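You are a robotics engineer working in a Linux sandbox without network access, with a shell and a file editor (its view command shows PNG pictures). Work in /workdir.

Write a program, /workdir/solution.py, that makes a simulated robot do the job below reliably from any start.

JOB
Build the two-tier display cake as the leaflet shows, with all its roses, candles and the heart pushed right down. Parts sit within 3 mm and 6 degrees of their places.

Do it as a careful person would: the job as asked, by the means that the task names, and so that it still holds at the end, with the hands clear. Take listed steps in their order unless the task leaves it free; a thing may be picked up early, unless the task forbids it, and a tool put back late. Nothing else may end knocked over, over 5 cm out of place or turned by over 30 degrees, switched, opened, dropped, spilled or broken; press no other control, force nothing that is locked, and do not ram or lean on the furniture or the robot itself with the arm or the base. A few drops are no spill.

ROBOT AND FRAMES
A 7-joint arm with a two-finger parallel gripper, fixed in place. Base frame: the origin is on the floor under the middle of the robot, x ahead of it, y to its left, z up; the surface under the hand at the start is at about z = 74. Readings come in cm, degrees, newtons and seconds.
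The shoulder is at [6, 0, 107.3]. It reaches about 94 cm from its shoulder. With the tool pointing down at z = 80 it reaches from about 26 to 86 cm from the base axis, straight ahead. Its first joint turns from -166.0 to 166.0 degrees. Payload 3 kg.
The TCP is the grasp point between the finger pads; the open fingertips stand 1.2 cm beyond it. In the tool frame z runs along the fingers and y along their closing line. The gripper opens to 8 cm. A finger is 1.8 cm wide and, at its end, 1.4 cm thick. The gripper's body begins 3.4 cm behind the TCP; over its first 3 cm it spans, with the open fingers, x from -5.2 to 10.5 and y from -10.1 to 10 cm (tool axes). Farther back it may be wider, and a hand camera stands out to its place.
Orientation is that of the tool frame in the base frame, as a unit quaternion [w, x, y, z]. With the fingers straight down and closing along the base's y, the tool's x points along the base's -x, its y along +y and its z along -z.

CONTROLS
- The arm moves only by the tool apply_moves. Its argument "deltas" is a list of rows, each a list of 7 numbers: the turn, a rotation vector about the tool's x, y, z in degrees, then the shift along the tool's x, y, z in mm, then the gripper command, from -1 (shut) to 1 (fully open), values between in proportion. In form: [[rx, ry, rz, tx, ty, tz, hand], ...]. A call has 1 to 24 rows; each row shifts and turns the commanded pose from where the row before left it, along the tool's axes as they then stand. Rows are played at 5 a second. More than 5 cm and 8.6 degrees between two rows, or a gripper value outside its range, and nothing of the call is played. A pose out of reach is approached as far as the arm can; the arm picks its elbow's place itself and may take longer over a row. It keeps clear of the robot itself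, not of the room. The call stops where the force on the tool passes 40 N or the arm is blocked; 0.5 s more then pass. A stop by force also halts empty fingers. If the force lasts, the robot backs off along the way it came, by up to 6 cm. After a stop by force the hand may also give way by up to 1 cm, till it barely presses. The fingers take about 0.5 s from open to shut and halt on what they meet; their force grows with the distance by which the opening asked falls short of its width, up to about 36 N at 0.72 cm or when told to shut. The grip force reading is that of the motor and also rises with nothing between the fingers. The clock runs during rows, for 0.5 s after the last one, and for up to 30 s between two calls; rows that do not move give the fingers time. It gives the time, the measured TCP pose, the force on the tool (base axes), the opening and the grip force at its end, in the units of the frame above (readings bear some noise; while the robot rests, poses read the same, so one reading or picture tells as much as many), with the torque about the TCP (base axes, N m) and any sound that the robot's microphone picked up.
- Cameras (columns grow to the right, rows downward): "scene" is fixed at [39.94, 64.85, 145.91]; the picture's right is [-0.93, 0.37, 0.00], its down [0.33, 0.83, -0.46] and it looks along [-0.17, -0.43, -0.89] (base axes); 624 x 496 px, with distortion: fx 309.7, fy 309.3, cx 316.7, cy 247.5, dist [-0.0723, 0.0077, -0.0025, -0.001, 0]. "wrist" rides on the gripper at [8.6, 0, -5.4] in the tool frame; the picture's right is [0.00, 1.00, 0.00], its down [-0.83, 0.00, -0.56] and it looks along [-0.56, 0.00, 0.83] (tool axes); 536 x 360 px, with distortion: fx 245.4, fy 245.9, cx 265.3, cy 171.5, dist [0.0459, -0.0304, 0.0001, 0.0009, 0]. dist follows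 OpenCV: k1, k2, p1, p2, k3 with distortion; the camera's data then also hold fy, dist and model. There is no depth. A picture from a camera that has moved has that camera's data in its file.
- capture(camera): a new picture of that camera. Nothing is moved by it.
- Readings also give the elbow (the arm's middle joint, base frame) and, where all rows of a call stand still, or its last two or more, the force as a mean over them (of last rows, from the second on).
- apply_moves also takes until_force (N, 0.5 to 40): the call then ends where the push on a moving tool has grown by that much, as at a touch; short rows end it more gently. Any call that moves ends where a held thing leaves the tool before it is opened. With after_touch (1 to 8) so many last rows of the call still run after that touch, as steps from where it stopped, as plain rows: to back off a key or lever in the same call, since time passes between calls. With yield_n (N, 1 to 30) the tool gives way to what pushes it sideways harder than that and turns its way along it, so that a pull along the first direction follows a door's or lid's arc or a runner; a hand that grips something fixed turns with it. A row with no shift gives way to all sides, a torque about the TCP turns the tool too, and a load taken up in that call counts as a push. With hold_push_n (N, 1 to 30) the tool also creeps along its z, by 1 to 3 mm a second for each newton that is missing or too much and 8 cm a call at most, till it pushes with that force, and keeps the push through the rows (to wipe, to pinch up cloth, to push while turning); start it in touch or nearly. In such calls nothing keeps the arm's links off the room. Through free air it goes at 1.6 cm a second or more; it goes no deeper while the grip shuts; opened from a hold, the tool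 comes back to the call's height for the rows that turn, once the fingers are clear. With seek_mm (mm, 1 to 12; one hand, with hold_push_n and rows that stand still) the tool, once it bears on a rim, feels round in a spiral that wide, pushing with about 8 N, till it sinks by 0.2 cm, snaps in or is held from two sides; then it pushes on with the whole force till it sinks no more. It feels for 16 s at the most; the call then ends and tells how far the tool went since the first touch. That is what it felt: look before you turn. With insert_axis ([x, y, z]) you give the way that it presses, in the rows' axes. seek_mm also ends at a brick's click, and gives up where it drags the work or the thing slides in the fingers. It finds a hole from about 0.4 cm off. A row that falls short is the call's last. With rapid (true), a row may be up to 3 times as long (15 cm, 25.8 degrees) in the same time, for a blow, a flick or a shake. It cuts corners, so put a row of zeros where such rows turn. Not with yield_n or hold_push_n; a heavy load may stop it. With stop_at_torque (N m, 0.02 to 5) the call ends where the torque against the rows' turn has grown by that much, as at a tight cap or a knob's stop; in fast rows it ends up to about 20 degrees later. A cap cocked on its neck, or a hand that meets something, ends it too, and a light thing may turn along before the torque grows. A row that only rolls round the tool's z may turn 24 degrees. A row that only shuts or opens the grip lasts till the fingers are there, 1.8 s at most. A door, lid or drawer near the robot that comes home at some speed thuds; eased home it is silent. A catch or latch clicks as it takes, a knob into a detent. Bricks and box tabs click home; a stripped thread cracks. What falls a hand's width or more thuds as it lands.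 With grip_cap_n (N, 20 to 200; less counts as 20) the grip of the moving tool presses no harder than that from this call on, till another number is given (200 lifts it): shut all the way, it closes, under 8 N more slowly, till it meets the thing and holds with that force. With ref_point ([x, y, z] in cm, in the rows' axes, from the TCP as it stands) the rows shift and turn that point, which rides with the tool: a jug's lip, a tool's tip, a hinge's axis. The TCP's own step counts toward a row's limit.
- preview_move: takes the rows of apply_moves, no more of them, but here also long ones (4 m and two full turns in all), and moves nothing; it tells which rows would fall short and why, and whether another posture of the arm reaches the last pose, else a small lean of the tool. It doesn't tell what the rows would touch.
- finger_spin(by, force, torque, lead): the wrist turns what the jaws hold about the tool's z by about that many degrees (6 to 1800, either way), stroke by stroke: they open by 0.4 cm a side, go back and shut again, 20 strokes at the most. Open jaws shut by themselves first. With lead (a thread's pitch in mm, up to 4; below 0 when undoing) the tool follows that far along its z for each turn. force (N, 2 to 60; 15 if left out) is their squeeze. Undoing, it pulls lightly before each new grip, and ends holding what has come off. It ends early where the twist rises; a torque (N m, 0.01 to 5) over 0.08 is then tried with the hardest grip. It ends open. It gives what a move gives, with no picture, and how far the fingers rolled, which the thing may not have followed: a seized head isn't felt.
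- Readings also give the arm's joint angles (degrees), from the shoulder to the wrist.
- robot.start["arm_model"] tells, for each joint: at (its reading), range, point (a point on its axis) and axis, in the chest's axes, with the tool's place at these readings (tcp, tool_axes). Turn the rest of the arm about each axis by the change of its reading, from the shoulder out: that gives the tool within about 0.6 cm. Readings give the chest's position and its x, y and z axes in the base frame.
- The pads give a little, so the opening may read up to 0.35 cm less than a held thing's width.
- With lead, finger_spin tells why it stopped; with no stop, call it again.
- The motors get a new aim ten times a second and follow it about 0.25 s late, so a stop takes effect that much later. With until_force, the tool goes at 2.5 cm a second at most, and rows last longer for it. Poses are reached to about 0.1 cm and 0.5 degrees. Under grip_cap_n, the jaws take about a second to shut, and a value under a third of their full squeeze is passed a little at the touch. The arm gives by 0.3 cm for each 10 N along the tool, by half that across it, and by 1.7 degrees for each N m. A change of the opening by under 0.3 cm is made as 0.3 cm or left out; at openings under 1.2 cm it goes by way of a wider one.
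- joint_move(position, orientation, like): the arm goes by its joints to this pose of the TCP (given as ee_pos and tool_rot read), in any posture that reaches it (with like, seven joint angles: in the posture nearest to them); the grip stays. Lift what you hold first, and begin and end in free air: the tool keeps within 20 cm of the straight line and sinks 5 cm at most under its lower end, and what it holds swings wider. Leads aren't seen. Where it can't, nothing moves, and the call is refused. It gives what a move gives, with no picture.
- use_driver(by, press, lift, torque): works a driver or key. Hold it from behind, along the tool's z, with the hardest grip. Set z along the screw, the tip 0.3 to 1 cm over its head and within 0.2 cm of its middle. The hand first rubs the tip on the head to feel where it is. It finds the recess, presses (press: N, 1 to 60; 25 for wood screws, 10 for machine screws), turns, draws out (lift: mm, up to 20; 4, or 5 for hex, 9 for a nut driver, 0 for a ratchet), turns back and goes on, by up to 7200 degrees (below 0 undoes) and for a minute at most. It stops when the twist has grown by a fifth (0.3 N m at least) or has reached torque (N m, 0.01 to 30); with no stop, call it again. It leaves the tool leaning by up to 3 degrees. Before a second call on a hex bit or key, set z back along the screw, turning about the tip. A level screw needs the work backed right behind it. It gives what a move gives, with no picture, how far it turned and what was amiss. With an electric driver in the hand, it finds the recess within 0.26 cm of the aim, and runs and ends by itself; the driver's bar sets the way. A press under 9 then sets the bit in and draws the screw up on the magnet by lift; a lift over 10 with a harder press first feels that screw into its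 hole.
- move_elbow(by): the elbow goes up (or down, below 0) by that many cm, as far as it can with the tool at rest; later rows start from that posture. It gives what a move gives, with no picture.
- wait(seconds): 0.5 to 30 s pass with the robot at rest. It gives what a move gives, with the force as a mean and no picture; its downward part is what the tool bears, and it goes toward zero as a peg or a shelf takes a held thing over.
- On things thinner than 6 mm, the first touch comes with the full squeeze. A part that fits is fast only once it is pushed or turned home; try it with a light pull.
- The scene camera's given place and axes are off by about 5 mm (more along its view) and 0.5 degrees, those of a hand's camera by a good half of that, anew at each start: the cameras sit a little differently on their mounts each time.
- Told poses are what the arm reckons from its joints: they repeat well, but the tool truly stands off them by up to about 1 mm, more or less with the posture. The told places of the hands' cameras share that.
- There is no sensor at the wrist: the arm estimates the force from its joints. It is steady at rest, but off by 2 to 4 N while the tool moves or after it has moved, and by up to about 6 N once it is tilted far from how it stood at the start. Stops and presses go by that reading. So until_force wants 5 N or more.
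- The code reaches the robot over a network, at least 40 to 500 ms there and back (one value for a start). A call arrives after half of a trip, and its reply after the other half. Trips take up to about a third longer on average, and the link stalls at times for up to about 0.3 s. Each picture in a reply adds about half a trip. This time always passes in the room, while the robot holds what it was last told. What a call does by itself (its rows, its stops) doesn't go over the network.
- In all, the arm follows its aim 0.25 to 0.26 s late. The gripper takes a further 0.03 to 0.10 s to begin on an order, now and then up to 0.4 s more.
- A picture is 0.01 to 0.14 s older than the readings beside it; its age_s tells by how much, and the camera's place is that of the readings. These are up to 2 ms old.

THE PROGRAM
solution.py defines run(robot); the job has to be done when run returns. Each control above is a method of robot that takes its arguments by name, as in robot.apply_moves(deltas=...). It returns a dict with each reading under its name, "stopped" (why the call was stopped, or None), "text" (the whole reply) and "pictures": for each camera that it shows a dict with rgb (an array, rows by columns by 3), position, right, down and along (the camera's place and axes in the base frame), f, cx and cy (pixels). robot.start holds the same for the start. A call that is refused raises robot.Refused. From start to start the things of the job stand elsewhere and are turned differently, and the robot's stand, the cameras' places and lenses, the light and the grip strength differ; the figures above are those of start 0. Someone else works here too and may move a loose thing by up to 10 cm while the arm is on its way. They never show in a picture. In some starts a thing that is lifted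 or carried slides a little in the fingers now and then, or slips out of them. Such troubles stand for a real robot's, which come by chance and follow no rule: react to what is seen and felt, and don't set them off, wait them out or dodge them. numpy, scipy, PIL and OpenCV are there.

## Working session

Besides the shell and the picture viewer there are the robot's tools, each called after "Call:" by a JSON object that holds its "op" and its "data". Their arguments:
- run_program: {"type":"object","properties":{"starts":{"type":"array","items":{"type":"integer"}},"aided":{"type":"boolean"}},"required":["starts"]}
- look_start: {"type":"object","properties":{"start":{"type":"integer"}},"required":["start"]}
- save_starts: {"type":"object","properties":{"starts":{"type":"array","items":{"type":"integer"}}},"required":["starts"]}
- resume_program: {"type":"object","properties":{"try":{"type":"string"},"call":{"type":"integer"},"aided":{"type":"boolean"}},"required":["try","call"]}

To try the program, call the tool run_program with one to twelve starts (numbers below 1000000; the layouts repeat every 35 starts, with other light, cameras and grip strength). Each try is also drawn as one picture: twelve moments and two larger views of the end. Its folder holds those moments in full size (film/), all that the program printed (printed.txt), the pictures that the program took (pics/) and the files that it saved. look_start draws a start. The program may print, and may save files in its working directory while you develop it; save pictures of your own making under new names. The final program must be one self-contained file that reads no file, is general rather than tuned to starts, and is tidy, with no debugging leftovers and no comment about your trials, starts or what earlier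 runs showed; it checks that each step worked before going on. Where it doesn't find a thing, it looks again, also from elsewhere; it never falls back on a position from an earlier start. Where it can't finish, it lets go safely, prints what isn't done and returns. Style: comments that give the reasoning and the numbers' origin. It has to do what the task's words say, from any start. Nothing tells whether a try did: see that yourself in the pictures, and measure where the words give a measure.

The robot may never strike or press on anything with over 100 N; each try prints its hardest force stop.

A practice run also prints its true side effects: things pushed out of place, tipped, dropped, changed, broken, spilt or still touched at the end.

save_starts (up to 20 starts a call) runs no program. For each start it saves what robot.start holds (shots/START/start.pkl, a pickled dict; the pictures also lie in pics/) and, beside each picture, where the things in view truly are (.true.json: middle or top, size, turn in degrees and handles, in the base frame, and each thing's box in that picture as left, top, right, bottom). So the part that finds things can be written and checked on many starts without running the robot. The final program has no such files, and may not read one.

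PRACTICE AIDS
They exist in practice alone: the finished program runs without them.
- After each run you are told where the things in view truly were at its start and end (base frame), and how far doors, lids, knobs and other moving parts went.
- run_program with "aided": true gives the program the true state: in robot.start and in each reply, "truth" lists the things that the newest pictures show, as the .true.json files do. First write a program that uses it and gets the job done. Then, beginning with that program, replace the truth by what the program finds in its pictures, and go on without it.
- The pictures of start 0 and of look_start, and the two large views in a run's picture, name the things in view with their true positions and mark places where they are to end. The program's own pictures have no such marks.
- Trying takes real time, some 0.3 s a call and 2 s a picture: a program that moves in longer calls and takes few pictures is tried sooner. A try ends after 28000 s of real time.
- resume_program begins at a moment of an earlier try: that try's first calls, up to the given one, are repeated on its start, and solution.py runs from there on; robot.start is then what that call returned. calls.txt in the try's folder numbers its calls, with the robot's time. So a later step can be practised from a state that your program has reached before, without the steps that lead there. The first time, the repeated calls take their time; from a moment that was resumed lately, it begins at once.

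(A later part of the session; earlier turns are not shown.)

```bash
cd /workdir; sed -n 1,420p dev/p7.py
```

```text
# --------------------------------------------------------------------------------------
# Ways to hold the parts
# --------------------------------------------------------------------------------------

PAD = np.array([0.0, 0.0, 0.35])  # the middle of the finger pads, in the tool's frame

# opening: of the fingers before and after; widths: what the opening reads with the part held;
# squeeze: newtons; depth: from the mouth of its hole (or the top of pegs or ring) to its seat;
# spin: the turn after which it fits again.
Handling = namedtuple("Handling", "opening widths squeeze depth spin")
HANDLING = {"rose": Handling(3.6, (1.5, 2.8), 25, 2.4, 10),
            "pillar": Handling(3.2, (0.4, 2.3), 200, 2.45, 10),
            "plate": Handling(3.8, (0.12, 2.8), 200, 0.9, 90),
            "tier": Handling(5.56, (4.4, 5.45), 20, 0.8, 90),
            "heart": Handling(2.4, (0.22, 0.75), 200, 2.4, 180),
            "candle": Handling(2.3, (0.8, 1.35), 25, 2.45, 10)}
# For the spiked parts: how far from the tip the pads sit, and the angles between the fingers
# and the spike, the handiest first. Parts that lie are taken aslant and stood up by the wrist.
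SPIKED = {"rose": [(3.5, 0)] + [(3.85, lean) for lean in (14, 28, 42, 56)],
          "pillar": [(5.0, 50), (5.0, 42), (5.1, 57), (5.35, 64), (5.35, 72), (5.0, 34)],
          "heart": [(4.7, 55), (4.6, 47), (4.8, 63), (4.9, 72)],
          "candle": [(6.85, lean) for lean in (0, 12, 24, 36, 48, 60)]}
# Where else they can be held, just to move them: the distance from the tip and the thickness.
WAISTS = {"rose": [(3.4, 2.6)],
          "pillar": [(4.95, 1.7), (2.75, 2.2), (7.2, 2.2), (1.3, 1.0), (8.45, 0.8)],
          "heart": [(4.7, 0.5), (8.5, 3.5), (1.2, 0.5)],
          "candle": [(5.5, 1.1), (7.7, 1.1), (3.0, 1.5)]}


# How they are pushed where they lie: the distance of the centre of mass from the tip, and the
# places for the stick (from the tip, off the axis) with the angle of the push to the axis.
PUSHES = {"rose": (3.3, [(3.3, 1.55, 90), (4.4, 0, 180), (2.2, 0.65, 0)]),
          "pillar": (4.6, [(4.6, 1.1, 90), (1.3, 0.75, 90), (7.2, 1.35, 90), (2.2, 0.92, 0),
                           (7.72, 0.85, 180)]),
          "heart": (7.3, [(6.2, 0.47, 90), (8.67, 2.0, 90), (3.6, 0.47, 90), (6.5, 0.65, 0),
                          (9.5, 0, 180), (3.0, 0.47, 160)]),
          "candle": (5.4, [(5.4, 0.8, 90), (7.9, 0.8, 90), (2.35, 0.65, 0)])}


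def pose_for(goal, held):
    """Where the tool must be for a thing, given in the tool's frame, to be at `goal`."""
    R = goal.R @ held.R.T
    return goal.p - R @ held.p, R


def spiked_grips(part, height, lean, side):
    """Tool poses round a spiked part, with the fingers closing about level across it."""
    grips, axis = [], part.axis
    surface = max(TABLE, part.corners[:, 2].min() - 0.05)
    fingers = finger_points(HANDLING[part.kind].opening)
    for around in range(0, 360, 9):
        out = frame(axis, UP if abs(axis[2]) < 0.95 else None) @ heading(around)
        y, z = side * np.cross(axis, out), turn(np.cross(axis, out), lean) @ -axis
        if abs(y[2]) > 0.33 or z[2] > -0.45:
            continue
        R = np.column_stack([np.cross(y, z), y, z])
        p = part.point(UP * height) - R @ PAD
        # Over the table the hand rises until its fingertips are free; the pads reach 0.85 down.
        way = unit(UP - y * y[2])
        lift = max(0, surface + 0.14 - (fingers @ R[2] + p[2]).min()) / way[2]
        if lift < 0.85:
            grips.append((lift + 8 * abs(y[2]), p + way * lift, R))
    return grips


def level_grips(point, across, opening, floor, reach, cost):
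    """Tool poses that close along `across` at a point, leaning either way over the table.

    The fingertips reach `reach` cm past the point, but stay above the height `floor`.
    """
    grips = []
    for side in (1, -1):
        for lean in range(-24, 61, 6):
            R = frame(-UP, side * np.cross(across, UP)) @ turn([0, 1, 0], lean)
            p = point - R[:, 2] * (1.2 - reach)
            lift = max(0, floor + 0.14 - (finger_points(opening) @ R[2] + p[2]).min())
            grips.append((cost + abs(lean) / 40 + lift, p + UP * lift, R))
    return grips


def odd_grips(part):
    """Grips, as (opening, poses), that serve only to move a spiked part somewhere else."""
    height, opening = SPIKED[part.kind][0][0], HANDLING[part.kind].opening
    yield opening, [(cost + abs(lean - 90) / 60, p, R) for lean in range(30, 160, 12)
                    for side in (1, -1) for cost, p, R in spiked_grips(part, height, lean, side)]
    if abs(part.axis[2]) > 0.6:
        return
    floor = max(TABLE, part.corners[:, 2].min() - 0.05)
    along = unit(level(part.axis))
    across = np.cross(UP, along)
    if part.kind == "pillar":
        # Lengthwise, by the collars' outer faces, the fingertips just short of spike and peg.
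        yield 6.2, level_grips(part.point(UP * 4.96), along, 6.2, floor, -0.62, 2)
    if part.kind == "heart":
        # Slantwise across the blade, from one straight edge to the other lobe.
        for side in (1, -1):
            middle = part.point(UP * 8.2) + 0.4 * side * across
            yield 4.4, level_grips(middle, unit(along + side * across), 4.4, floor, 0.85, 2)
    # Off its middle or askew: the part swings into line as the fingers close.
    for skew in (0, 10, -10, 20, -20, 30, -30, 45, -45, 60, -60):
        for rank, (height, thickness) in enumerate(WAISTS[part.kind]):
            askew = np.radians(abs(skew))
            opening = (thickness + 1.0 + 1.8 * np.sin(askew)) / np.cos(askew)
            if opening < 7:
                yield opening, level_grips(part.point(UP * height), turn(UP, skew) @ across,
                                           opening, floor, 0.55, abs(skew) / 12 + 0.4 * rank)


def slanted(out, axis, side, slope, lean):
    """Tool axes that close along a radius, `slope` degrees downhill outward, leaning sideways."""
    y = side * turn(np.cross(axis, out), slope) @ out
    z = turn(y, lean) @ frame(y, -axis)[:, 0]
    return np.column_stack([np.cross(y, z), y, z])


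def rim_grips(plate):
    """The plate is clamped, between two holes, from inside its ring to its outer edge.

    The line from the ring's top (radius 5.17, 1.2 high) to the edge's foot slopes by 25 degrees.
    """
    return [(abs(lean) / 28, plate.point(UP * 0.6) + 6.33 * out - 0.7 * R[:, 2], R)
            for out in AXES @ plate.R.T for side in (1, -1) for lean in (0, 14, -14, 28, -28)
            for R in [slanted(out, plate.axis, side, 25, lean)]]


def ring_grips(plate):
    """Flat on the table, it can only be pinched by the thin wall of its ring, best squarely."""
    return [(2 + abs(lean) / 4 + slope / 8,
             plate.point(UP * (PLATE_FLOOR + 0.1 - (finger_points(2) @ R.T @ plate.axis).min()))
             + 5.33 * out, R)
            for out in AXES @ plate.R.T for side in (1, -1) for lean in (0, 14, -14, 28, -28)
            for slope in (0, 6) for R in [slanted(out, plate.axis, side, slope, lean)]]


def tier_grips(tier):
    """The tier, 10 cm across, is too wide for the hand: it is pinched from hole to side.

    The corner of one fingertip sits in the mouth of the centre hole; the other finger closes
    on the side wall, 21 degrees down from there. It holds where it meets the wall in line
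    with the holes' pattern or halfway between.
    """
    grips = []
    for around in range(0, 360, 45):
        for side in (1, -1):
            out = tier.R @ heading(around + 3 * side)
            for lean in (44, 38, 51):
                R = slanted(out, tier.axis, side, 21, lean)
                corner = [-0.85, -side * HANDLING["tier"].opening / 2, 1.15]
                grips.append((abs(lean - 44) / 7, tier.point(UP * TIER_HEIGHT) - R @ corner, R))
    return grips


def pushes(part, solids):
    """Straight pushes with a thin stick on a part that lies: (start, stroke, the part then).

    The stick starts 1 cm off. The point that it pushes follows it, and the part turns about that
    point like any body that slides with its weight borne some 2.8 cm from its centre.
    """
    centre, contacts = PUSHES[part.kind]
    along = heading(azimuth(part.axis))
    least = min(gap(part.corners, solids) - 0.05, 0.4)
    for (height, off, bearing), side in product(contacts, (1, -1)):
        contact = at_height(part.point(UP * height) + side * off * np.cross(UP, along), TABLE + 0.3)
        way, moved = turn(UP, -side * bearing) @ along, part
        if gap(np.array([contact - way]), solids) < 0.55:
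            continue
        for length in np.arange(0.5, 7.1, 0.5):
            point = contact + way * (length - 0.5)
            lever = level(point - moved.point(UP * centre))
            by = np.degrees(0.5 * np.cross(lever, way)[2] / (2.8 ** 2 + lever @ lever))
            moved = moved.moved(0.5 * way, turn(UP, by), point)
            if gap(moved.corners, solids) < least or angle_of(moved.R @ part.R.T) > 36:
                break
            if length in (1.5, 3, 5, 7):
                yield contact - way, way * (length + 1), moved


def overreach(point):
    """How far a place lies beyond the 72 cm within which the hand can lean every way."""
    return max(0, apart(point, SHOULDER) - 72)


def at_most(length, vector):
    return vector * min(1, length / (np.linalg.norm(vector) + 1e-9))


def centred(held):
    """A spiked part as the closing fingers leave it: its axis midway between the pads."""
    if abs(held.axis[1]) > 0.95:
        return held
    pivot = held.p - held.axis * held.p[1] / held.axis[1] if abs(held.axis[1]) > 0.15 \
        else held.p + held.axis * ((PAD - held.p) @ held.axis)
    return held.moved(-pivot * [0, 1, 0], swing(held.axis, held.axis * [1, 0, 1]), pivot)


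def slipped(part, view, axes, pad):
    """The best fit of a part that may have slid between the pads, or turned about them.

    Along the camera's line of sight all slips look alike, so the likeliest is preferred: a
    small one, and downward.
    """
    x, y, z = axes.T
    if part.kind in SPIKED:
        along = unit(part.axis - y * (part.axis @ y))
        slack = np.array([0.1, 0.05, 0.2, 1, 3, 1.5])
        slides = [by * along for by in (0, -0.45, 0.45, -0.9, 0.9, -1.4, -1.9)]
        slides += [by * np.cross(y, along) for by in (0.4, -0.4)]
        turns = [turn(y, by) for by in (0, 10, -10)]
    else:
        # The plate is clamped at its edge, and sags.
        slack = np.array([0.2, 0.1, 0.2, 3, 3, 1])
        slides = [0 * z, 0.4 * z]
        turns = [turn(x, sag) @ turn(y, by) for sag in (0, 7, -7, 15, -15) for by in (0, 9, -9)]
    slips = list(product(slides, turns)) + [(0, turn(y, by)) for by in (20, -20, 32, -32, 45, -45)]
    fits = [Fit(part.moved(*slip, pad), [view], slack, (), WIDE, axes, pad) for slip in slips]

    def worth(fit):
        slide = fit.thing.point(part.R.T @ (pad - part.p)) - pad
        return (fit.support + 0.2 * fit.contrast - angle_between(fit.thing.axis, part.axis) / 120
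                - 0.4 * np.linalg.norm(level(slide)) - 0.05 * abs(slide[2]))

    return max(fits, key=worth)


# --------------------------------------------------------------------------------------
# The job
# --------------------------------------------------------------------------------------

# A pick and a placing that cost more than this together lean far or pass very close to
# something: it is safer to lay the part down elsewhere first.
AWKWARD = 9.0
# Likewise, a part that can only be taken at more than this cost is first raked out into the open.
HEMMED_IN = 5.0


class Job:
    def __init__(self, robot):
        self.arm, self.scene = Arm(robot), Scene()
        self.pilot = Pilot(self.arm, self.scene)
        self.eyes = Eyes(self.arm, self.pilot, self.scene)
        self.calibrated = self.surveyed = False
        self.station = None  # where the hand is about to work
        self.astray = None  # a part that fell or was laid down, as it was last known
        self.failures = 0  # to put the held part in its place
        self.hemmed_in = []  # the places of parts for whose sake a candle was borrowed

    # ---- where things go ----------------------------------------------------------------

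    def borrowed(self, kind):
        """A candle in the hand before its turn was in the way or is a rake: it goes back."""
        return kind == "candle" and not self.scene.mounted("heart")

    def seat(self, kind):
        """The place of the next part of a kind. Far holes come first, while they are free."""
        scene, cake = self.scene, self.scene.cake
        if self.borrowed(kind):
            blocks = scene.lying_about("block")
            free = [site for block in blocks for site in block.point(BLOCK_SITES)
                    if gap(site[None] + 3 * UP, scene.solids(blocks)) > 2.5]
            free.sort(key=lambda site: 2 * overreach(site) - dist(site, self.hemmed_in[-1]))
            return Thing(kind, free[0]) if free else None
        if kind == "plate":
            height = CAKE_HEIGHT - HANDLING["pillar"].depth + PILLAR_SHOULDER
            return Thing(kind, cake.point(UP * height), cake.R)
        if kind == "tier":
            # Its ring leaves it 1.7 mm of play, of which 1 mm makes up for a plate off centre.
            floor = scene.mounted("plate")[0].point(UP * PLATE_FLOOR)
            return Thing(kind, floor + at_most(0.1, level(cake.p - floor)), cake.R)
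        base = cake if kind in ("rose", "pillar") else scene.mounted("tier")[0]
        holes = {"rose": ROSE_HOLES, "pillar": PILLAR_HOLES, "heart": TIER_HOLES[:1],
                 "candle": TIER_HOLES[1:]}[kind] + UP * HOLES[base.kind][0]
        free = [hole for hole in holes if all(apart(base.point(hole), part.p) > 1
                                              for part in scene.mounted(kind))]
        mouth = base.point(max(free, key=lambda hole: hole @ base.R.T @ cake.R @ [0.3, 1, 0]))
        return Thing(kind, mouth - UP * HANDLING[kind].depth, cake.R)

    def pull(self, seat):
        """How far a spike, on its way into the light tier, is to draw that toward its ideal place.

        The play of the plate on its pegs and of the tier in its ring adds up to over 3 mm.
        """
        if seat.kind not in ("heart", "candle") or self.borrowed(seat.kind):
            return np.zeros(3)
        ways = [level(ideal - seat.p) for ideal in self.scene.cake.point(TIER_HOLES)]
        return at_most(0.25, min(ways, key=np.linalg.norm))

    def placing(self, held, but=None):
        """The best station from which a part, held in this way, is put in its place.

        `but` is the part itself, where it still lies.
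        """
        kind, scene = held.kind, self.scene
        seat, handling = self.seat(kind), HANDLING[kind]
        if not seat:
            return None
        poses = [(0, *pose_for(Thing(kind, seat.p, seat.R @ turn(UP, spin)), held))
                 for spin in range(0, 360, handling.spin)]
        if kind == "heart":
            # The hand leaves it backward, and must have the reach for that.
            poses = [(0, p, R) for _, p, R in poses if best_posture(p - 9 * R[:, 2], R) is not None]
        work = [thing for thing in scene.stack if thing.kind in HOLES] + scene.lying_about("block")
        work += [but] if but else []
        return self.pilot.choose(poses, handling.opening, work, handling.depth + 3.5)

    def picking(self, part, grips, opening):
        """The best of some grips on a loose part."""
        work = [part] + [thing for thing in self.scene.things() if thing.kind not in SPIKED
                         and thing is not part and gap(part.corners, thing.solids) < 0.2]
        return self.pilot.choose(grips, opening, work, 5.0)

    def plan(self, part):
        """The best grip by which a part can be both taken and put in place: (cost, station)."""
        opening = HANDLING[part.kind].opening
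        if part.kind in SPIKED:
            styles = [(0.3 * rank, spiked_grips(part, height, lean, side), opening)
                      for rank, (height, lean) in enumerate(SPIKED[part.kind]) for side in (1, -1)]
        elif part.kind == "plate":
            styles = [(0, [grip], opening) for grip in rim_grips(part)]
            styles.append((0, ring_grips(part), 2.0))
        else:
            styles = [(0, [grip], opening) for grip in tier_grips(part)]
        picks = [(prior, self.picking(part, *style)) for prior, *style in styles]
        best = (np.inf, None)
        for cost, pick in sorted(((prior + pick.cost, pick) for prior, pick in picks if pick),
                                 key=lambda option: option[0]):
            place = cost < best[0] and self.placing(part.seen_from(pick.p, pick.R), part)
            if place and cost + place.cost < best[0]:
                best = (cost + place.cost, pick)
        return best

    def plan_move(self, part, limit=np.inf):
        """The best of any grips on a part that has to be laid somewhere else first."""
        best = (limit, None)
        for opening, grips in odd_grips(part) if part.kind in SPIKED else ():
            pick = self.picking(part, [grip for grip in grips if grip[0] < best[0]], opening)
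            cost = pick and pick.cost + 2 * self.shove(part, pick)
            if pick and cost < best[0]:
                best = (cost, pick)
        return best

    def shove(self, part, station):
        """How deep a part that is gripped askew would swing into its neighbours."""
        swung = centred(part.seen_from(station.p, station.R)).moved(station.p, station.R)
        solids = self.scene.solids([part])
        return max(0, min(gap(part.corners, solids), 0) - gap(swung.corners, solids))

    # ---- taking -------------------------------------------------------------------------

    def approach(self, station):
        self.station = station
        self.pilot.travel(station.p + UP * station.rise, station.R, station.posture)

    def holding(self):
        return self.arm.width > HANDLING[self.scene.held.kind].widths[0]

    def fetch(self, kind):
        """Takes a part of a kind; one that lies awkwardly is laid down anew instead."""
        if not self.scene.lying_about(kind):
            self.eyes.seek(kind)
        parts = self.scene.lying_about(kind)
        costs = [min(self.plan(part)[0], 50) for part in parts]
        if min(costs) > AWKWARD:
            costs = np.minimum(costs, [AWKWARD + self.plan_move(part)[0] for part in parts])
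        log("fetch", kind, np.array(costs))  #DBG
        part = self.eyes.inspect(parts[int(np.argmin(costs))])
        if kind not in SPIKED:
            self.eyes.locate_stack()
        cost, pick = self.plan(part)
        if cost > AWKWARD:
            other_cost, other = self.plan_move(part)
            # Candles bar the hand within 12 cm, and the wrist of the stretched arm within 30.
            if min(cost - AWKWARD, other_cost) > HEMMED_IN \
                    and (self.rake(part) or self.make_room(part, 12 if pick or other else 30)):
                return
            if AWKWARD + other_cost < cost:
                log("  re-lay %.1f %.1f" % (cost, other_cost))  #DBG
                self.pick(part, other, np.inf)
                return self.set_down()
        if not pick:
            raise Setback("the hand can't get at the %s" % kind)
        self.pick(part, pick, HANDLING[kind].widths[1])

    def pick(self, part, station, widest):
        arm, scene, kind = self.arm, self.scene, part.kind
        held = part.seen_from(station.p, station.R)
        log("  pick cost %.1f lean %.0f tilt %.0f camz %.2f" % (station.cost, angle_between(held.axis, -UP), angle_between(station.R[:, 2], -UP), station.R[2, 0]))  #DBG
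        arm.set_opening(station.opening)
        self.approach(station)
        # A last look, from the posture of the grasp: someone may have moved something.
        view = self.eyes.look()
        seen = self.eyes.confirm(part, [view], by_holes=kind == "tier")
        self.eyes.check_neighbours(seen, view)
        if dist(seen.middle, part.middle) > 0.8:
            raise Setback("the %s has moved" % kind)
        part = seen
        p, R = pose_for(part, held)
        arm.must(arm.glide(p + UP, R, pace=0.5, until_force=10))
        arm.settle(p + UP, R)
        if kind == "tier":
            # Aimed 0.3 too deep, the fingertip bears on the hole's mouth with about 8 N.
            arm.glide(p - 0.3 * UP, R, pace=0.15)
            arm.opening = 4.0
            arm.play([[0] * 6] * 6, grip_cap_n=HANDLING[kind].squeeze)
        else:
            if arm.feel(p - arm.p, pace=0.15):
                if arm.p[2] > p[2] + 0.4:
                    raise Setback("the fingers met something above the %s" % kind)
                arm.shift(0.2 * UP, pace=0.2)
            arm.squeeze(HANDLING[kind].squeeze)
        held = part.seen_from(arm.p, arm.R)
        scene.held = centred(held) if kind in SPIKED else held
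        log("  grip w %.2f" % arm.width, arm.p - p, arm.force)  #DBG
        if not self.holding() or arm.width > widest:
            scene.held = None
            arm.set_opening(station.opening)
            raise Setback("the fingers missed the %s" % kind)
        scene.loose.remove(part)
        self.station, self.failures = None, 0
```

```bash
cd /workdir; sed -n 420,901p dev/p7.py
```

```text
        self.station, self.failures = None, 0
        arm.must(arm.shift(0.7 * UP, pace=0.1 if kind == "tier" else 0.25))
        arm.must(arm.shift((station.rise - 0.7) * UP, pace=1.0))
        if not self.holding():
            raise Setback("the %s slipped out" % kind)
        if kind not in SPIKED:
            self.check_grip(self.eyes.look())

    def check_grip(self, view, sunk=None):
        """Sees how the part sits in the fingers: the tier sags, and any part may slide or turn.

        `sunk` tells how much lower than was thought its tip has been felt to be. Returns whether
        the picture gave a new pose.
        """
        arm, scene = self.arm, self.scene
        part = scene.held.moved(arm.p, arm.R)
        pad = arm.p + arm.R @ PAD
        if part.kind == "tier":
            fit = Fit(part, [view], np.array([0.2, 0.1, 0.2, 3, 3, 3]), (), WIDE, arm.R, pad,
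                      hole_marks(part, view))
            moved = fit.support > 0.5
            log("  in hand %.2f/%d" % (fit.support, fit.count), fit.thing.middle - part.middle, "ang %.1f" % angle_of(fit.thing.R @ part.R.T), "w %.2f" % arm.width, "| was", err(part), "fit", err(fit.thing))  #DBG
        elif sunk is not None:
            # With the tip's height known, one picture tells the rest well.
            fit = max((Fit(part.moved(0, turn(arm.R[:, 1], by), pad).moved(-sunk * UP), [view],
                           np.array([0.5, 0.5, 0.08, 4, 4, 4]), (), WIDE, pivot=part.p - sunk * UP)
                       for by in (0, 6, -6, 12, -12)), key=lambda fit: fit.support)
            moved = fit.support > 0.7
            log("  felt %.2f: %.2f" % (sunk, fit.support), "tip", arm.R.T @ (fit.thing.p - part.p), "| was", err(part, arm.R), "fit", err(fit.thing, arm.R))  #DBG
        else:
            kept = Fit(part, [view], np.array([0.04] * 3 + [0.5] * 3), (), (2, 2), arm.R, pad)
            fit = kept if kept.support > 0.8 else slipped(part, view, arm.R, pad)
            # One picture tells depth less well than the grasp did: trust it only for a real slip.
            pixels = np.abs(view.project(fit.thing.corners) - view.project(part.corners)).max()
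            moved = fit.support > max(0.8, kept.support + 0.2) and pixels > 4
            log("  in hand kept %.2f wide %.2f px %.1f" % (kept.support, fit.support, pixels), "SLIP" * bool(moved), "tip", arm.R.T @ (fit.thing.p - part.p), "ang %.1f" % angle_between(fit.thing.axis, part.axis), "| was", err(part, arm.R), "fit", err(fit.thing, arm.R))  #DBG
        if moved:
            scene.held = fit.thing.seen_from(arm.p, arm.R)
        return moved

    # ---- parts that the hand can't get at -----------------------------------------------

    def borrowing(self, candles, lean=0, side=1):
        """The handiest of some standing candles and a grip on it, or None."""
        height, opening = SPIKED["candle"][0][0], HANDLING["candle"].opening
        picks = [(one, self.picking(one, spiked_grips(one, height, lean, side), opening))
                 for one in filter(upright, candles)]
        if len(self.hemmed_in) >= 8 or not self.borrowed("candle"):
            return None
        return min((pick for pick in picks if pick[1]), key=lambda pick: pick[1].cost, default=None)

    def borrow(self, candle, station, part):
        """Takes a candle for the sake of a part."""
        self.hemmed_in.append(part.middle)
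        self.pick(self.eyes.inspect(candle), station, HANDLING["candle"].widths[1])

    def make_room(self, part, radius):
        """Takes the candle that most bars the way to a part, to put it back farther off."""
        scene, costs = self.scene, {}
        for candle in scene.lying_about("candle"):
            distance = apart(candle.p, part.middle)
            if distance < radius:
                scene.loose.remove(candle)
                costs[candle] = min(self.plan(part)[0], 50) + distance / 10
                scene.loose.append(candle)
        log("  make room", np.array(list(costs.values())))  #DBG
        for candle in sorted(costs, key=costs.get):
            loan = self.borrowing([candle])
            if loan:
                self.borrow(*loan, part)
                return True
        return False

    def take_rake(self, part):
        """Takes a candle if, in thought, it frees a part. Held aslant, it reaches 3 cm farther."""
        scene = self.scene
        for lean, side in ((0, 1), (30, 1), (30, -1)):
            loan = self.borrowing(scene.lying_about("candle"), lean, side)
            if loan:
                candle, station = loan
                scene.held = candle.seen_from(station.p, station.R)
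                helps = self.plan_push(part)
                scene.held = None
                if helps:
                    self.borrow(candle, station, part)
                    return True
        return False

    def rake(self, part):
        """Pushes a part out of a corner with a candle's spike, 6 cm below the fingers.

        The hand is too wide for the gap behind the cake, and its fingers too short for the far
        end of the table. Tells whether it took a candle, which is then still in the hand.
        """
        arm, scene = self.arm, self.scene
        if part.kind not in SPIKED or part.corners[:, 2].min() > TABLE + 0.4 \
                or not self.take_rake(part):
            return False
        part = scene.nearest(part)
        for _ in range(8):
            push = self.plan_push(part)
            if not push:
                break
            station, stroke, outcome = push
            self.approach(station)
            view = self.eyes.look(past_load=True)
            if not self.holding():
                raise Setback("the candle slipped out")
            self.check_grip(self.eyes.look())
            part = self.eyes.confirm(part, [view])
            # Down to 0.3 cm over the table, however far the candle may have slid in the fingers.
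            down = (scene.held.moved(arm.p, arm.R).p[2] - TABLE - 0.3) * UP
            arm.must(not arm.feel(-down, force=8, pace=0.3))
            scene.loose.remove(part)
            self.astray, self.station = outcome, None
            arm.feel(stroke, force=8, pace=0.3)
            arm.shift(-0.4 * unit(stroke), pace=0.3)
            arm.shift(station.rise * UP, pace=1.0)
            self.astray = None
            part = self.eyes.find_again(outcome)
            log("  raked %.1f cm" % np.linalg.norm(stroke), part and (part.middle - outcome.middle, round(wrap(azimuth(part.axis) - azimuth(outcome.axis))), scene.cake.R.T @ (part.middle - scene.cake.p)))  #DBG
            if not part or self.plan_move(part, HEMMED_IN - 1)[1]:
                break
        return True

    def plan_push(self, part):
        """The first of a short row of pushes after which a part is easily gripped, or None."""
        scene = self.scene
        solids, tried, queue = scene.solids([part]), set(), [(0, 0, 0, part, None)]
        scene.loose.remove(part)
        try:
            while queue and len(tried) < 900:
                _, _, count, state, first = heapq.heappop(queue)
                if first and self.plan_move(state, HEMMED_IN - 2)[1]:
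                    log("  push plan", count, len(tried), scene.cake.R.T @ (state.middle - scene.cake.p))  #DBG
                    return first
                for start, stroke, outcome in pushes(state, solids):
                    cell = (*np.round(outcome.middle[:2] / 1.2), round(azimuth(outcome.axis) / 15))
                    station = cell not in tried and (first or self.raking(part, start, stroke))
                    if station:
                        tried.add(cell)
                        # Promising are places far from tall things, and well within reach.
                        promise = (gap(outcome.middle[None] + 4 * UP, solids, 10)
                                   - overreach(outcome.middle) / 2)
                        heapq.heappush(queue, (2 * count - promise, len(tried), count + 1, outcome,
                                               first or (station, stroke, outcome)))
        finally:
            scene.loose.append(part)
        return None

    def raking(self, part, start, stroke):
        """The best station from which the held candle's tip makes a stroke."""
        held, poses = self.scene.held, []
        plumb, leans = swing(held.axis, -UP), (0, 9, -9, 18, -18, 27, -27)
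        for around, lean, roll in product(range(0, 360, 15), leans, (0, 14, -14)):
            R = frame(-UP, heading(around)) @ turn([0, 1, 0], lean) @ turn([1, 0, 0], roll) @ plumb
            # A leaning spike meets the part, at the height of its axis, off its own tip.
            slant = level(R @ held.axis) * (part.middle[2] - start[2])
            poses.append((abs(lean) / 12 + abs(roll) / 8, start - slant - R @ held.p, R))
        return self.pilot.choose(poses, 2 * SHAPES["candle"][0].radius, [part], 4.0, stroke)

    # ---- putting ------------------------------------------------------------------------

    def let_go(self, part):
        """Opens the fingers and draws them clear: the heart's blade bars the way up."""
        arm = self.arm
        arm.set_opening(max(HANDLING[part.kind].opening, arm.width + 1.1))
        self.scene.held = None
        if part.kind == "heart" and part.axis[2] > 0.7:
            arm.shift(-3.5 * arm.R[:, 2], pace=0.8)
        else:
            arm.shift(5 * UP, pace=1.0)

    def resting_places(self, kind):
        """Where a part could be laid down, the roomiest and handiest first, as (cost, part)."""
        scene, rest = self.scene, RESTS[kind][0][0]
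        solids, places = scene.solids(), []
        if kind == "plate":
            places = [(0, Thing(kind, riser.p + rest.p)) for riser in scene.lying_about("riser")]
            rest = RESTS[kind][1][0]
        size = np.ptp(rest.corners, axis=0).max()
        for around, radius in product(range(0, 360, 15), (19, 24, 29)):
            spot = scene.cake.p + radius * heading(around)
            outward = level(spot - SHOULDER)
            free = gap(spot[None] + UP, solids, 14) - size / 2
            if free > 2 and 34 < np.linalg.norm(outward) < 70:
                # Best with its spike pointing away from the robot, as the hand then leans.
                for by in range(-120, 121, 30) if kind in SPIKED else [0]:
                    R = turn(UP, azimuth(outward) + by - azimuth(-rest.axis))
                    places.append((1 + abs(by) / 45 + (14 - size / 2 - free) / 3,
                                   rest.moved(spot - level(rest.middle), R, level(rest.middle))))
        return sorted(places, key=lambda place: place[0])

    def laying(self, rest):
        """The best station from which the held part is laid down, about like `rest`."""
        held = self.scene.held
        opening = max(HANDLING[held.kind].opening, self.arm.width + 1.1)
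        points = np.vstack([held.corners, finger_points(opening)])
        if held.kind in SPIKED:
            leans = [frame(-UP) @ turn([0, 1, 0], by) for by in range(-60, 61, 4)]
            axes = [turn(UP, azimuth(rest.axis) - azimuth(R @ held.axis)) @ R for R in leans]
        else:
            axes = [turn(UP, by) @ swing(held.axis, UP) for by in range(0, 360, 15)]
        risers = [riser for riser in self.scene.lying_about("riser")
                  if apart(riser.p, rest.p) < 1]
        poses = []
        for R in axes:
            p = rest.middle - R @ held.middle
            p[2] = max(p[2] * bool(risers), TABLE + 0.1 - (points @ R[2]).min())
            poses.append((angle_between(R @ held.axis, rest.axis) / 4, p, R))
        return self.pilot.choose(poses, opening, risers, 6.0)

    def set_down(self):
        """Lays the held part where it can be taken up again with a grip that puts it in place."""
        arm, held = self.arm, self.scene.held
        best, station = np.inf, None
        for prior, rest in self.resting_places(held.kind)[:120:2]:
            option = prior < best - 3 and self.laying(rest)
            if option:
                cost = prior + option.cost + min(self.plan(rest)[0], 30)
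                if cost < best:
                    best, station = cost, option
        if not station:
            raise Setback("there is no room to lay the %s down" % held.kind)
        self.approach(station)
        arm.must(arm.glide(station.p + 1.5 * UP, station.R, pace=1.0))
        if not arm.feel(-2.5 * UP, pace=0.12):
            raise Setback("the table is not felt")
        arm.shift(0.1 * UP, pace=0.1)
        part = held.moved(arm.p, arm.R)
        log("  set down", self.scene.cake.R.T @ (part.middle - self.scene.cake.p), "tilt %.0f" % angle_between(part.axis, UP), "cost %.1f" % best)  #DBG
        self.astray, self.station = part, None
        self.let_go(part)

    def lower(self, seat, offset):
        """Lowers the held part at its seat until it bears; returns how high it then is."""
        arm, depth = self.arm, HANDLING[seat.kind].depth
        p, R = pose_for(seat, self.scene.held)
        above = p + offset + UP * (depth + 0.7)
        arm.must(arm.glide(above, R, pace=0.5, until_force=12))
        arm.settle(above, R)
        pull = self.pull(seat)
        touched = ((pull.any() and arm.feel(pull - UP * (depth + 0.2), pace=0.12))
                   or arm.feel(UP * (p[2] - 1 - arm.p[2]), pace=0.12))
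        high = arm.p[2] - p[2]
        if touched and seat.kind in SPIKED and high < depth - 0.35:
            # The spike is in its bore, where it may rub: a firm push takes it right down.
            arm.feel(-UP * (max(high, 0) + 0.8), force=13, pace=0.12)
        log("  lowered", offset[:2], touched, "first %.2f" % high, "high %.2f" % (arm.p[2] - p[2]), arm.force, "w %.2f" % arm.width)  #DBG
        if not touched or not self.holding():
            raise Setback("the %s finds no seat" % seat.kind)
        return arm.p[2] - p[2]

    def place(self):
        """Puts the held part in its place and checks that it sits there."""
        arm, scene, eyes = self.arm, self.scene, self.eyes
        kind = scene.held.kind
        depth = HANDLING[kind].depth
        if self.borrowed(kind):
            for block in scene.lying_about("block"):
                eyes.inspect(block)
        elif kind in SPIKED:
            eyes.locate_stack()
        for _ in range(2):
            station = self.placing(scene.held)
            if not station or self.failures >= 2:
                return self.set_down()
            self.approach(station)
            if not self.holding():
                raise Setback("the %s slipped out" % kind)
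            before = scene.held
            self.check_grip(eyes.look())
            if angle_between(before.axis, scene.held.axis) < 5:
                break
        log("  place cost %.1f" % station.cost)  #DBG
        seat = Thing(kind, self.seat(kind).p, station.R @ before.R)
        # Misses are tried along the camera's line of sight first: it judges that way worst.
        ahead = unit(level(arm.R @ (scene.held.p - CAMERA_PLACE)))
        aside = np.cross(UP, ahead)
        step = 0.3 if kind in SPIKED else 0.18
        for count, (a, b) in enumerate(((0, 0), (0, 0), (1, 0), (-1, 0), (0, 1), (0, -1), (2, 0),
                                        (-2, 0), (1, 1), (-1, 1), (1, -1), (-1, -1))):
            high = self.lower(seat, step * (a * ahead + b * aside))
            if high < (0.65 if kind in SPIKED else 0.3) * depth:
                break
            arm.shift(0.7 * UP, pace=0.35)
            if count == 0:
                # On the hole's chamfer a tip stops up to 0.45 below the top, which tells nothing.
                sunk = 0 if -0.45 < high - depth < 0.1 else high - depth
                seen = self.check_grip(eyes.look(), sunk if kind in SPIKED else None)
                if angle_between(seat.axis, arm.R @ scene.held.axis) > 6:
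                    raise Setback("the %s has turned in the fingers" % kind)
            elif count == 2 and kind in SPIKED and not seen:
                # It sits unlike anything expected, and more groping would work it out of the grip.
                arm.must(arm.shift(3 * UP, pace=1.0))
                return self.set_down()
        else:
            raise Setback("the %s does not go in" % kind)
        self.let_go(seat)
        self.station = None
        if self.borrowed(kind):
            scene.loose.append(eyes.confirm(seat, [eyes.look()]))
            return
        scene.stack.append(seat)
        for tier in scene.mounted("tier"):
            scene.move_stack(self.pull(seat), first=scene.stack.index(tier))
        if kind == "heart":
            self.square_heart(scene.stack[-1])
        if not self.sits(scene.stack[-1]):
            self.astray = seat
            raise Setback("the %s does not sit in its place" % kind)
        if len(scene.mounted("candle")) == KIT["candle"]:
            self.centre_tier()

    def square_heart(self, seat):
        """Its round stem may have rolled between the fingers, where its blade is out of sight."""
        arm, eyes = self.arm, self.eyes
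        p, R = arm.p, arm.R
        for _ in range(3):
            fit = eyes.refit(seat, [eyes.look()], np.array([0.1, 0.1, 0.4, 1.5, 1.5, 6]))
            error = wrap(fit.thing.yaw - seat.yaw)
            log("  heart turn %.1f %.2f" % (error, fit.support), err(seat))  #DBG
            # The picture tells the turn to about a degree.
            if abs(error) < 2 or fit.support < 0.6 or dist(fit.thing.middle, seat.middle) > 0.4:
                return
            arm.must(arm.shift(3.5 * R[:, 2], pace=0.5, until_force=10))
            arm.settle(p + 3.5 * R[:, 2], R)
            arm.squeeze(20)
            back = turn(UP, -np.clip(error, -10, 10))
            arm.glide(seat.p + back @ (arm.p - seat.p), back @ arm.R, turn_pace=2)
            self.let_go(seat)
            arm.must(arm.glide(p, R))

    def centre_tier(self):
        """Each spike nudged the tier: it is drawn back by the candle that stands farthest off."""
        arm, scene, handling = self.arm, self.scene, HANDLING["candle"]
        for _ in range(4):
            self.eyes.locate_stack()
            candle = max(scene.mounted("candle"), key=lambda one: np.linalg.norm(self.pull(one)))
            pull = self.pull(candle)
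            log("  centre", pull, scene.mounted("tier")[0].p - scene.cake.p, err(scene.mounted("tier")[0]), err(scene.cake))  #DBG
            # Half of the 3 mm allowed; the other half is for the errors of the picture.
            if np.linalg.norm(pull) < 0.15:
                return
            grips = [(cost + lean / 12, p, R) for height, lean in SPIKED["candle"][:3]
                     for cost, p, R in spiked_grips(candle, height, lean, 1)]
            station = self.pilot.choose(grips, handling.opening, [candle], 5.0)
            log("  centre station", station and station.cost)  #DBG
            if not station:
                return
            arm.set_opening(station.opening)
            self.approach(station)
            arm.must(arm.glide(station.p, station.R, pace=0.5, until_force=10))
            arm.settle(station.p, station.R)
            arm.squeeze(handling.squeeze)
            arm.shift(pull, pace=0.1)
            self.let_go(candle)

    def sits(self, seat):
        """Whether the stack's newest part stands in its place; else it is struck off again.

        One that stands high is pressed down.
        """
        scene, eyes = self.scene, self.eyes
        slack = np.array([0.1, 0.1, 0.4, 1.5, 1.5, 3] if seat.kind in SPIKED
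                         else [0.3, 0.3, 0.3, 2, 2, 5])
        views = [eyes.look()]
        for attempt in range(3):
            fit = eyes.refit(seat, views, slack)
            off, askew = fit.thing.middle - seat.middle, angle_of(fit.thing.R @ seat.R.T)
            log("  seated %.2f/%.2f/%d" % (fit.support, fit.contrast, fit.count), off, "askew %.1f" % askew, "| seat", err(seat))  #DBG
            # What stands straight at the right height, so near its place, can only be in it.
            if fit.support > 0.6 and askew < 4.5 and -0.35 < off[2] < 0.25 \
                    and apart(fit.thing.middle, seat.middle) < 0.4:
                if seat.kind == "tier":
                    scene.replace(seat, Thing("tier", at_height(fit.thing.middle, seat.p[2]),
                                              turn(UP, fit.thing.yaw)))
                return True
            if attempt == 1 and fit.support > 0.6 and off[2] > 0.2 and seat.kind in SPIKED:
                self.press(seat, off[2])
                views = []
            # Seen from a slant, a height shows; two such views also tell it from a shift.
            top = at_height(seat.middle, seat.corners[:, 2].max() - 1)
            views.append(eyes.look_at(top, 16, (45, 55, 35), [view.place for view in views]))
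        scene.stack.remove(seat)
        return False

    def press(self, seat, high):
        """Pushes a part right down with the tips of the shut fingers."""
        arm = self.arm
        top = at_height(seat.p, seat.corners[:, 2].max() + high)
        poses = [(lean / 15, top + UP * (0.3 - (FINGER @ R[2]).min()), R)
                 for lean in (0, 15) for around in range(0, 360, 15)
                 for R in [frame(-UP, heading(around)) @ turn([0, 1, 0], lean)]]
        station = self.pilot.choose(poses, 0.0, [seat], 4.0)
        if station:
            arm.set_opening(0)
            self.approach(station)
            arm.must(arm.glide(station.p + 0.5 * UP, station.R, pace=1.0))
            arm.feel(-UP * (high + 1.8), force=15, pace=0.12)
            arm.shift(4 * UP, pace=1.0)

    # ---- the whole ----------------------------------------------------------------------

    def recover(self, trouble):
        """Backs off after a setback, and looks anew at whatever may have changed."""
        arm, scene = self.arm, self.scene
        print("Trying again: %s." % trouble)
        log("SETBACK", trouble); isinstance(trouble, Setback) or crashed()  #DBG
        if scene.held and not self.holding():
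            self.astray, scene.held = scene.held.moved(arm.p, arm.R), None
        elif self.station:
            self.pilot.shunned.append(self.station)
        self.station = None
        self.failures += 1
        if not scene.held:
            arm.set_opening(min(arm.width + 0.5, 8))
        if not self.pilot.in_the_open(arm.p, arm.R):
            arm.shift(4 * UP, pace=0.5, until_force=15)
        self.surveyed = self.surveyed and bool(scene.held or self.astray)

    def retrieve(self):
        """Looks for the part that went astray. If it fell right into its place, it stays there."""
        part, self.astray = self.astray, None
        seat = None if self.borrowed(part.kind) else self.seat(part.kind)
        if not seat or apart(seat.p, part.middle) > 6:
            self.eyes.find_again(part)
            return
        self.scene.stack.append(seat)
        if not self.sits(seat):
            self.eyes.find_again(part, [seat])

    def build(self):
        scene = self.scene
        for kind in LEAFLET_ORDER:
            # A part takes two steps, or five if it is laid down between; the rest is for setbacks.
            for _ in range(5 * KIT[kind] + 24):
                if len(scene.mounted(kind)) == KIT[kind]:
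                    break
                try:
                    if not self.calibrated:
                        self.eyes.get_bearings()
                        self.calibrated = True
                    elif self.astray:
                        self.retrieve()
                    elif not self.surveyed:
                        self.eyes.survey()
                        self.surveyed = True
                    elif scene.held:
                        self.place()
                    else:
                        self.fetch(kind)
                except Exception as trouble:
                    # A refused call or a fit that breaks down is met like any other setback.
                    self.recover(trouble)
            if len(scene.mounted(kind)) < KIT[kind]:
                return

    def finish(self):
        """Lets go of what is still held, takes the hand clear and tells what isn't done."""
        scene = self.scene
        try:
            if scene.held:
                self.set_down()
            self.eyes.overview([(0, -15)])
        except Exception as trouble:
            isinstance(trouble, Setback) or crashed()  #DBG
            print("The hand could not be put away: %s." % trouble)
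        undone = ["%d of %d %s" % (KIT[kind] - len(scene.mounted(kind)), KIT[kind], kind)
                  for kind in LEAFLET_ORDER if len(scene.mounted(kind)) < KIT[kind]]
        print("Not in place: %s." % ", ".join(undone) if undone else "The cake is built.")


def run(robot):
    job = Job(robot)
    debug(job, robot)  #DBG
    try:
        job.build()
    except Exception as trouble:
        crashed()  #DBG
        print("Giving up: %s." % trouble)
    job.finish()
```

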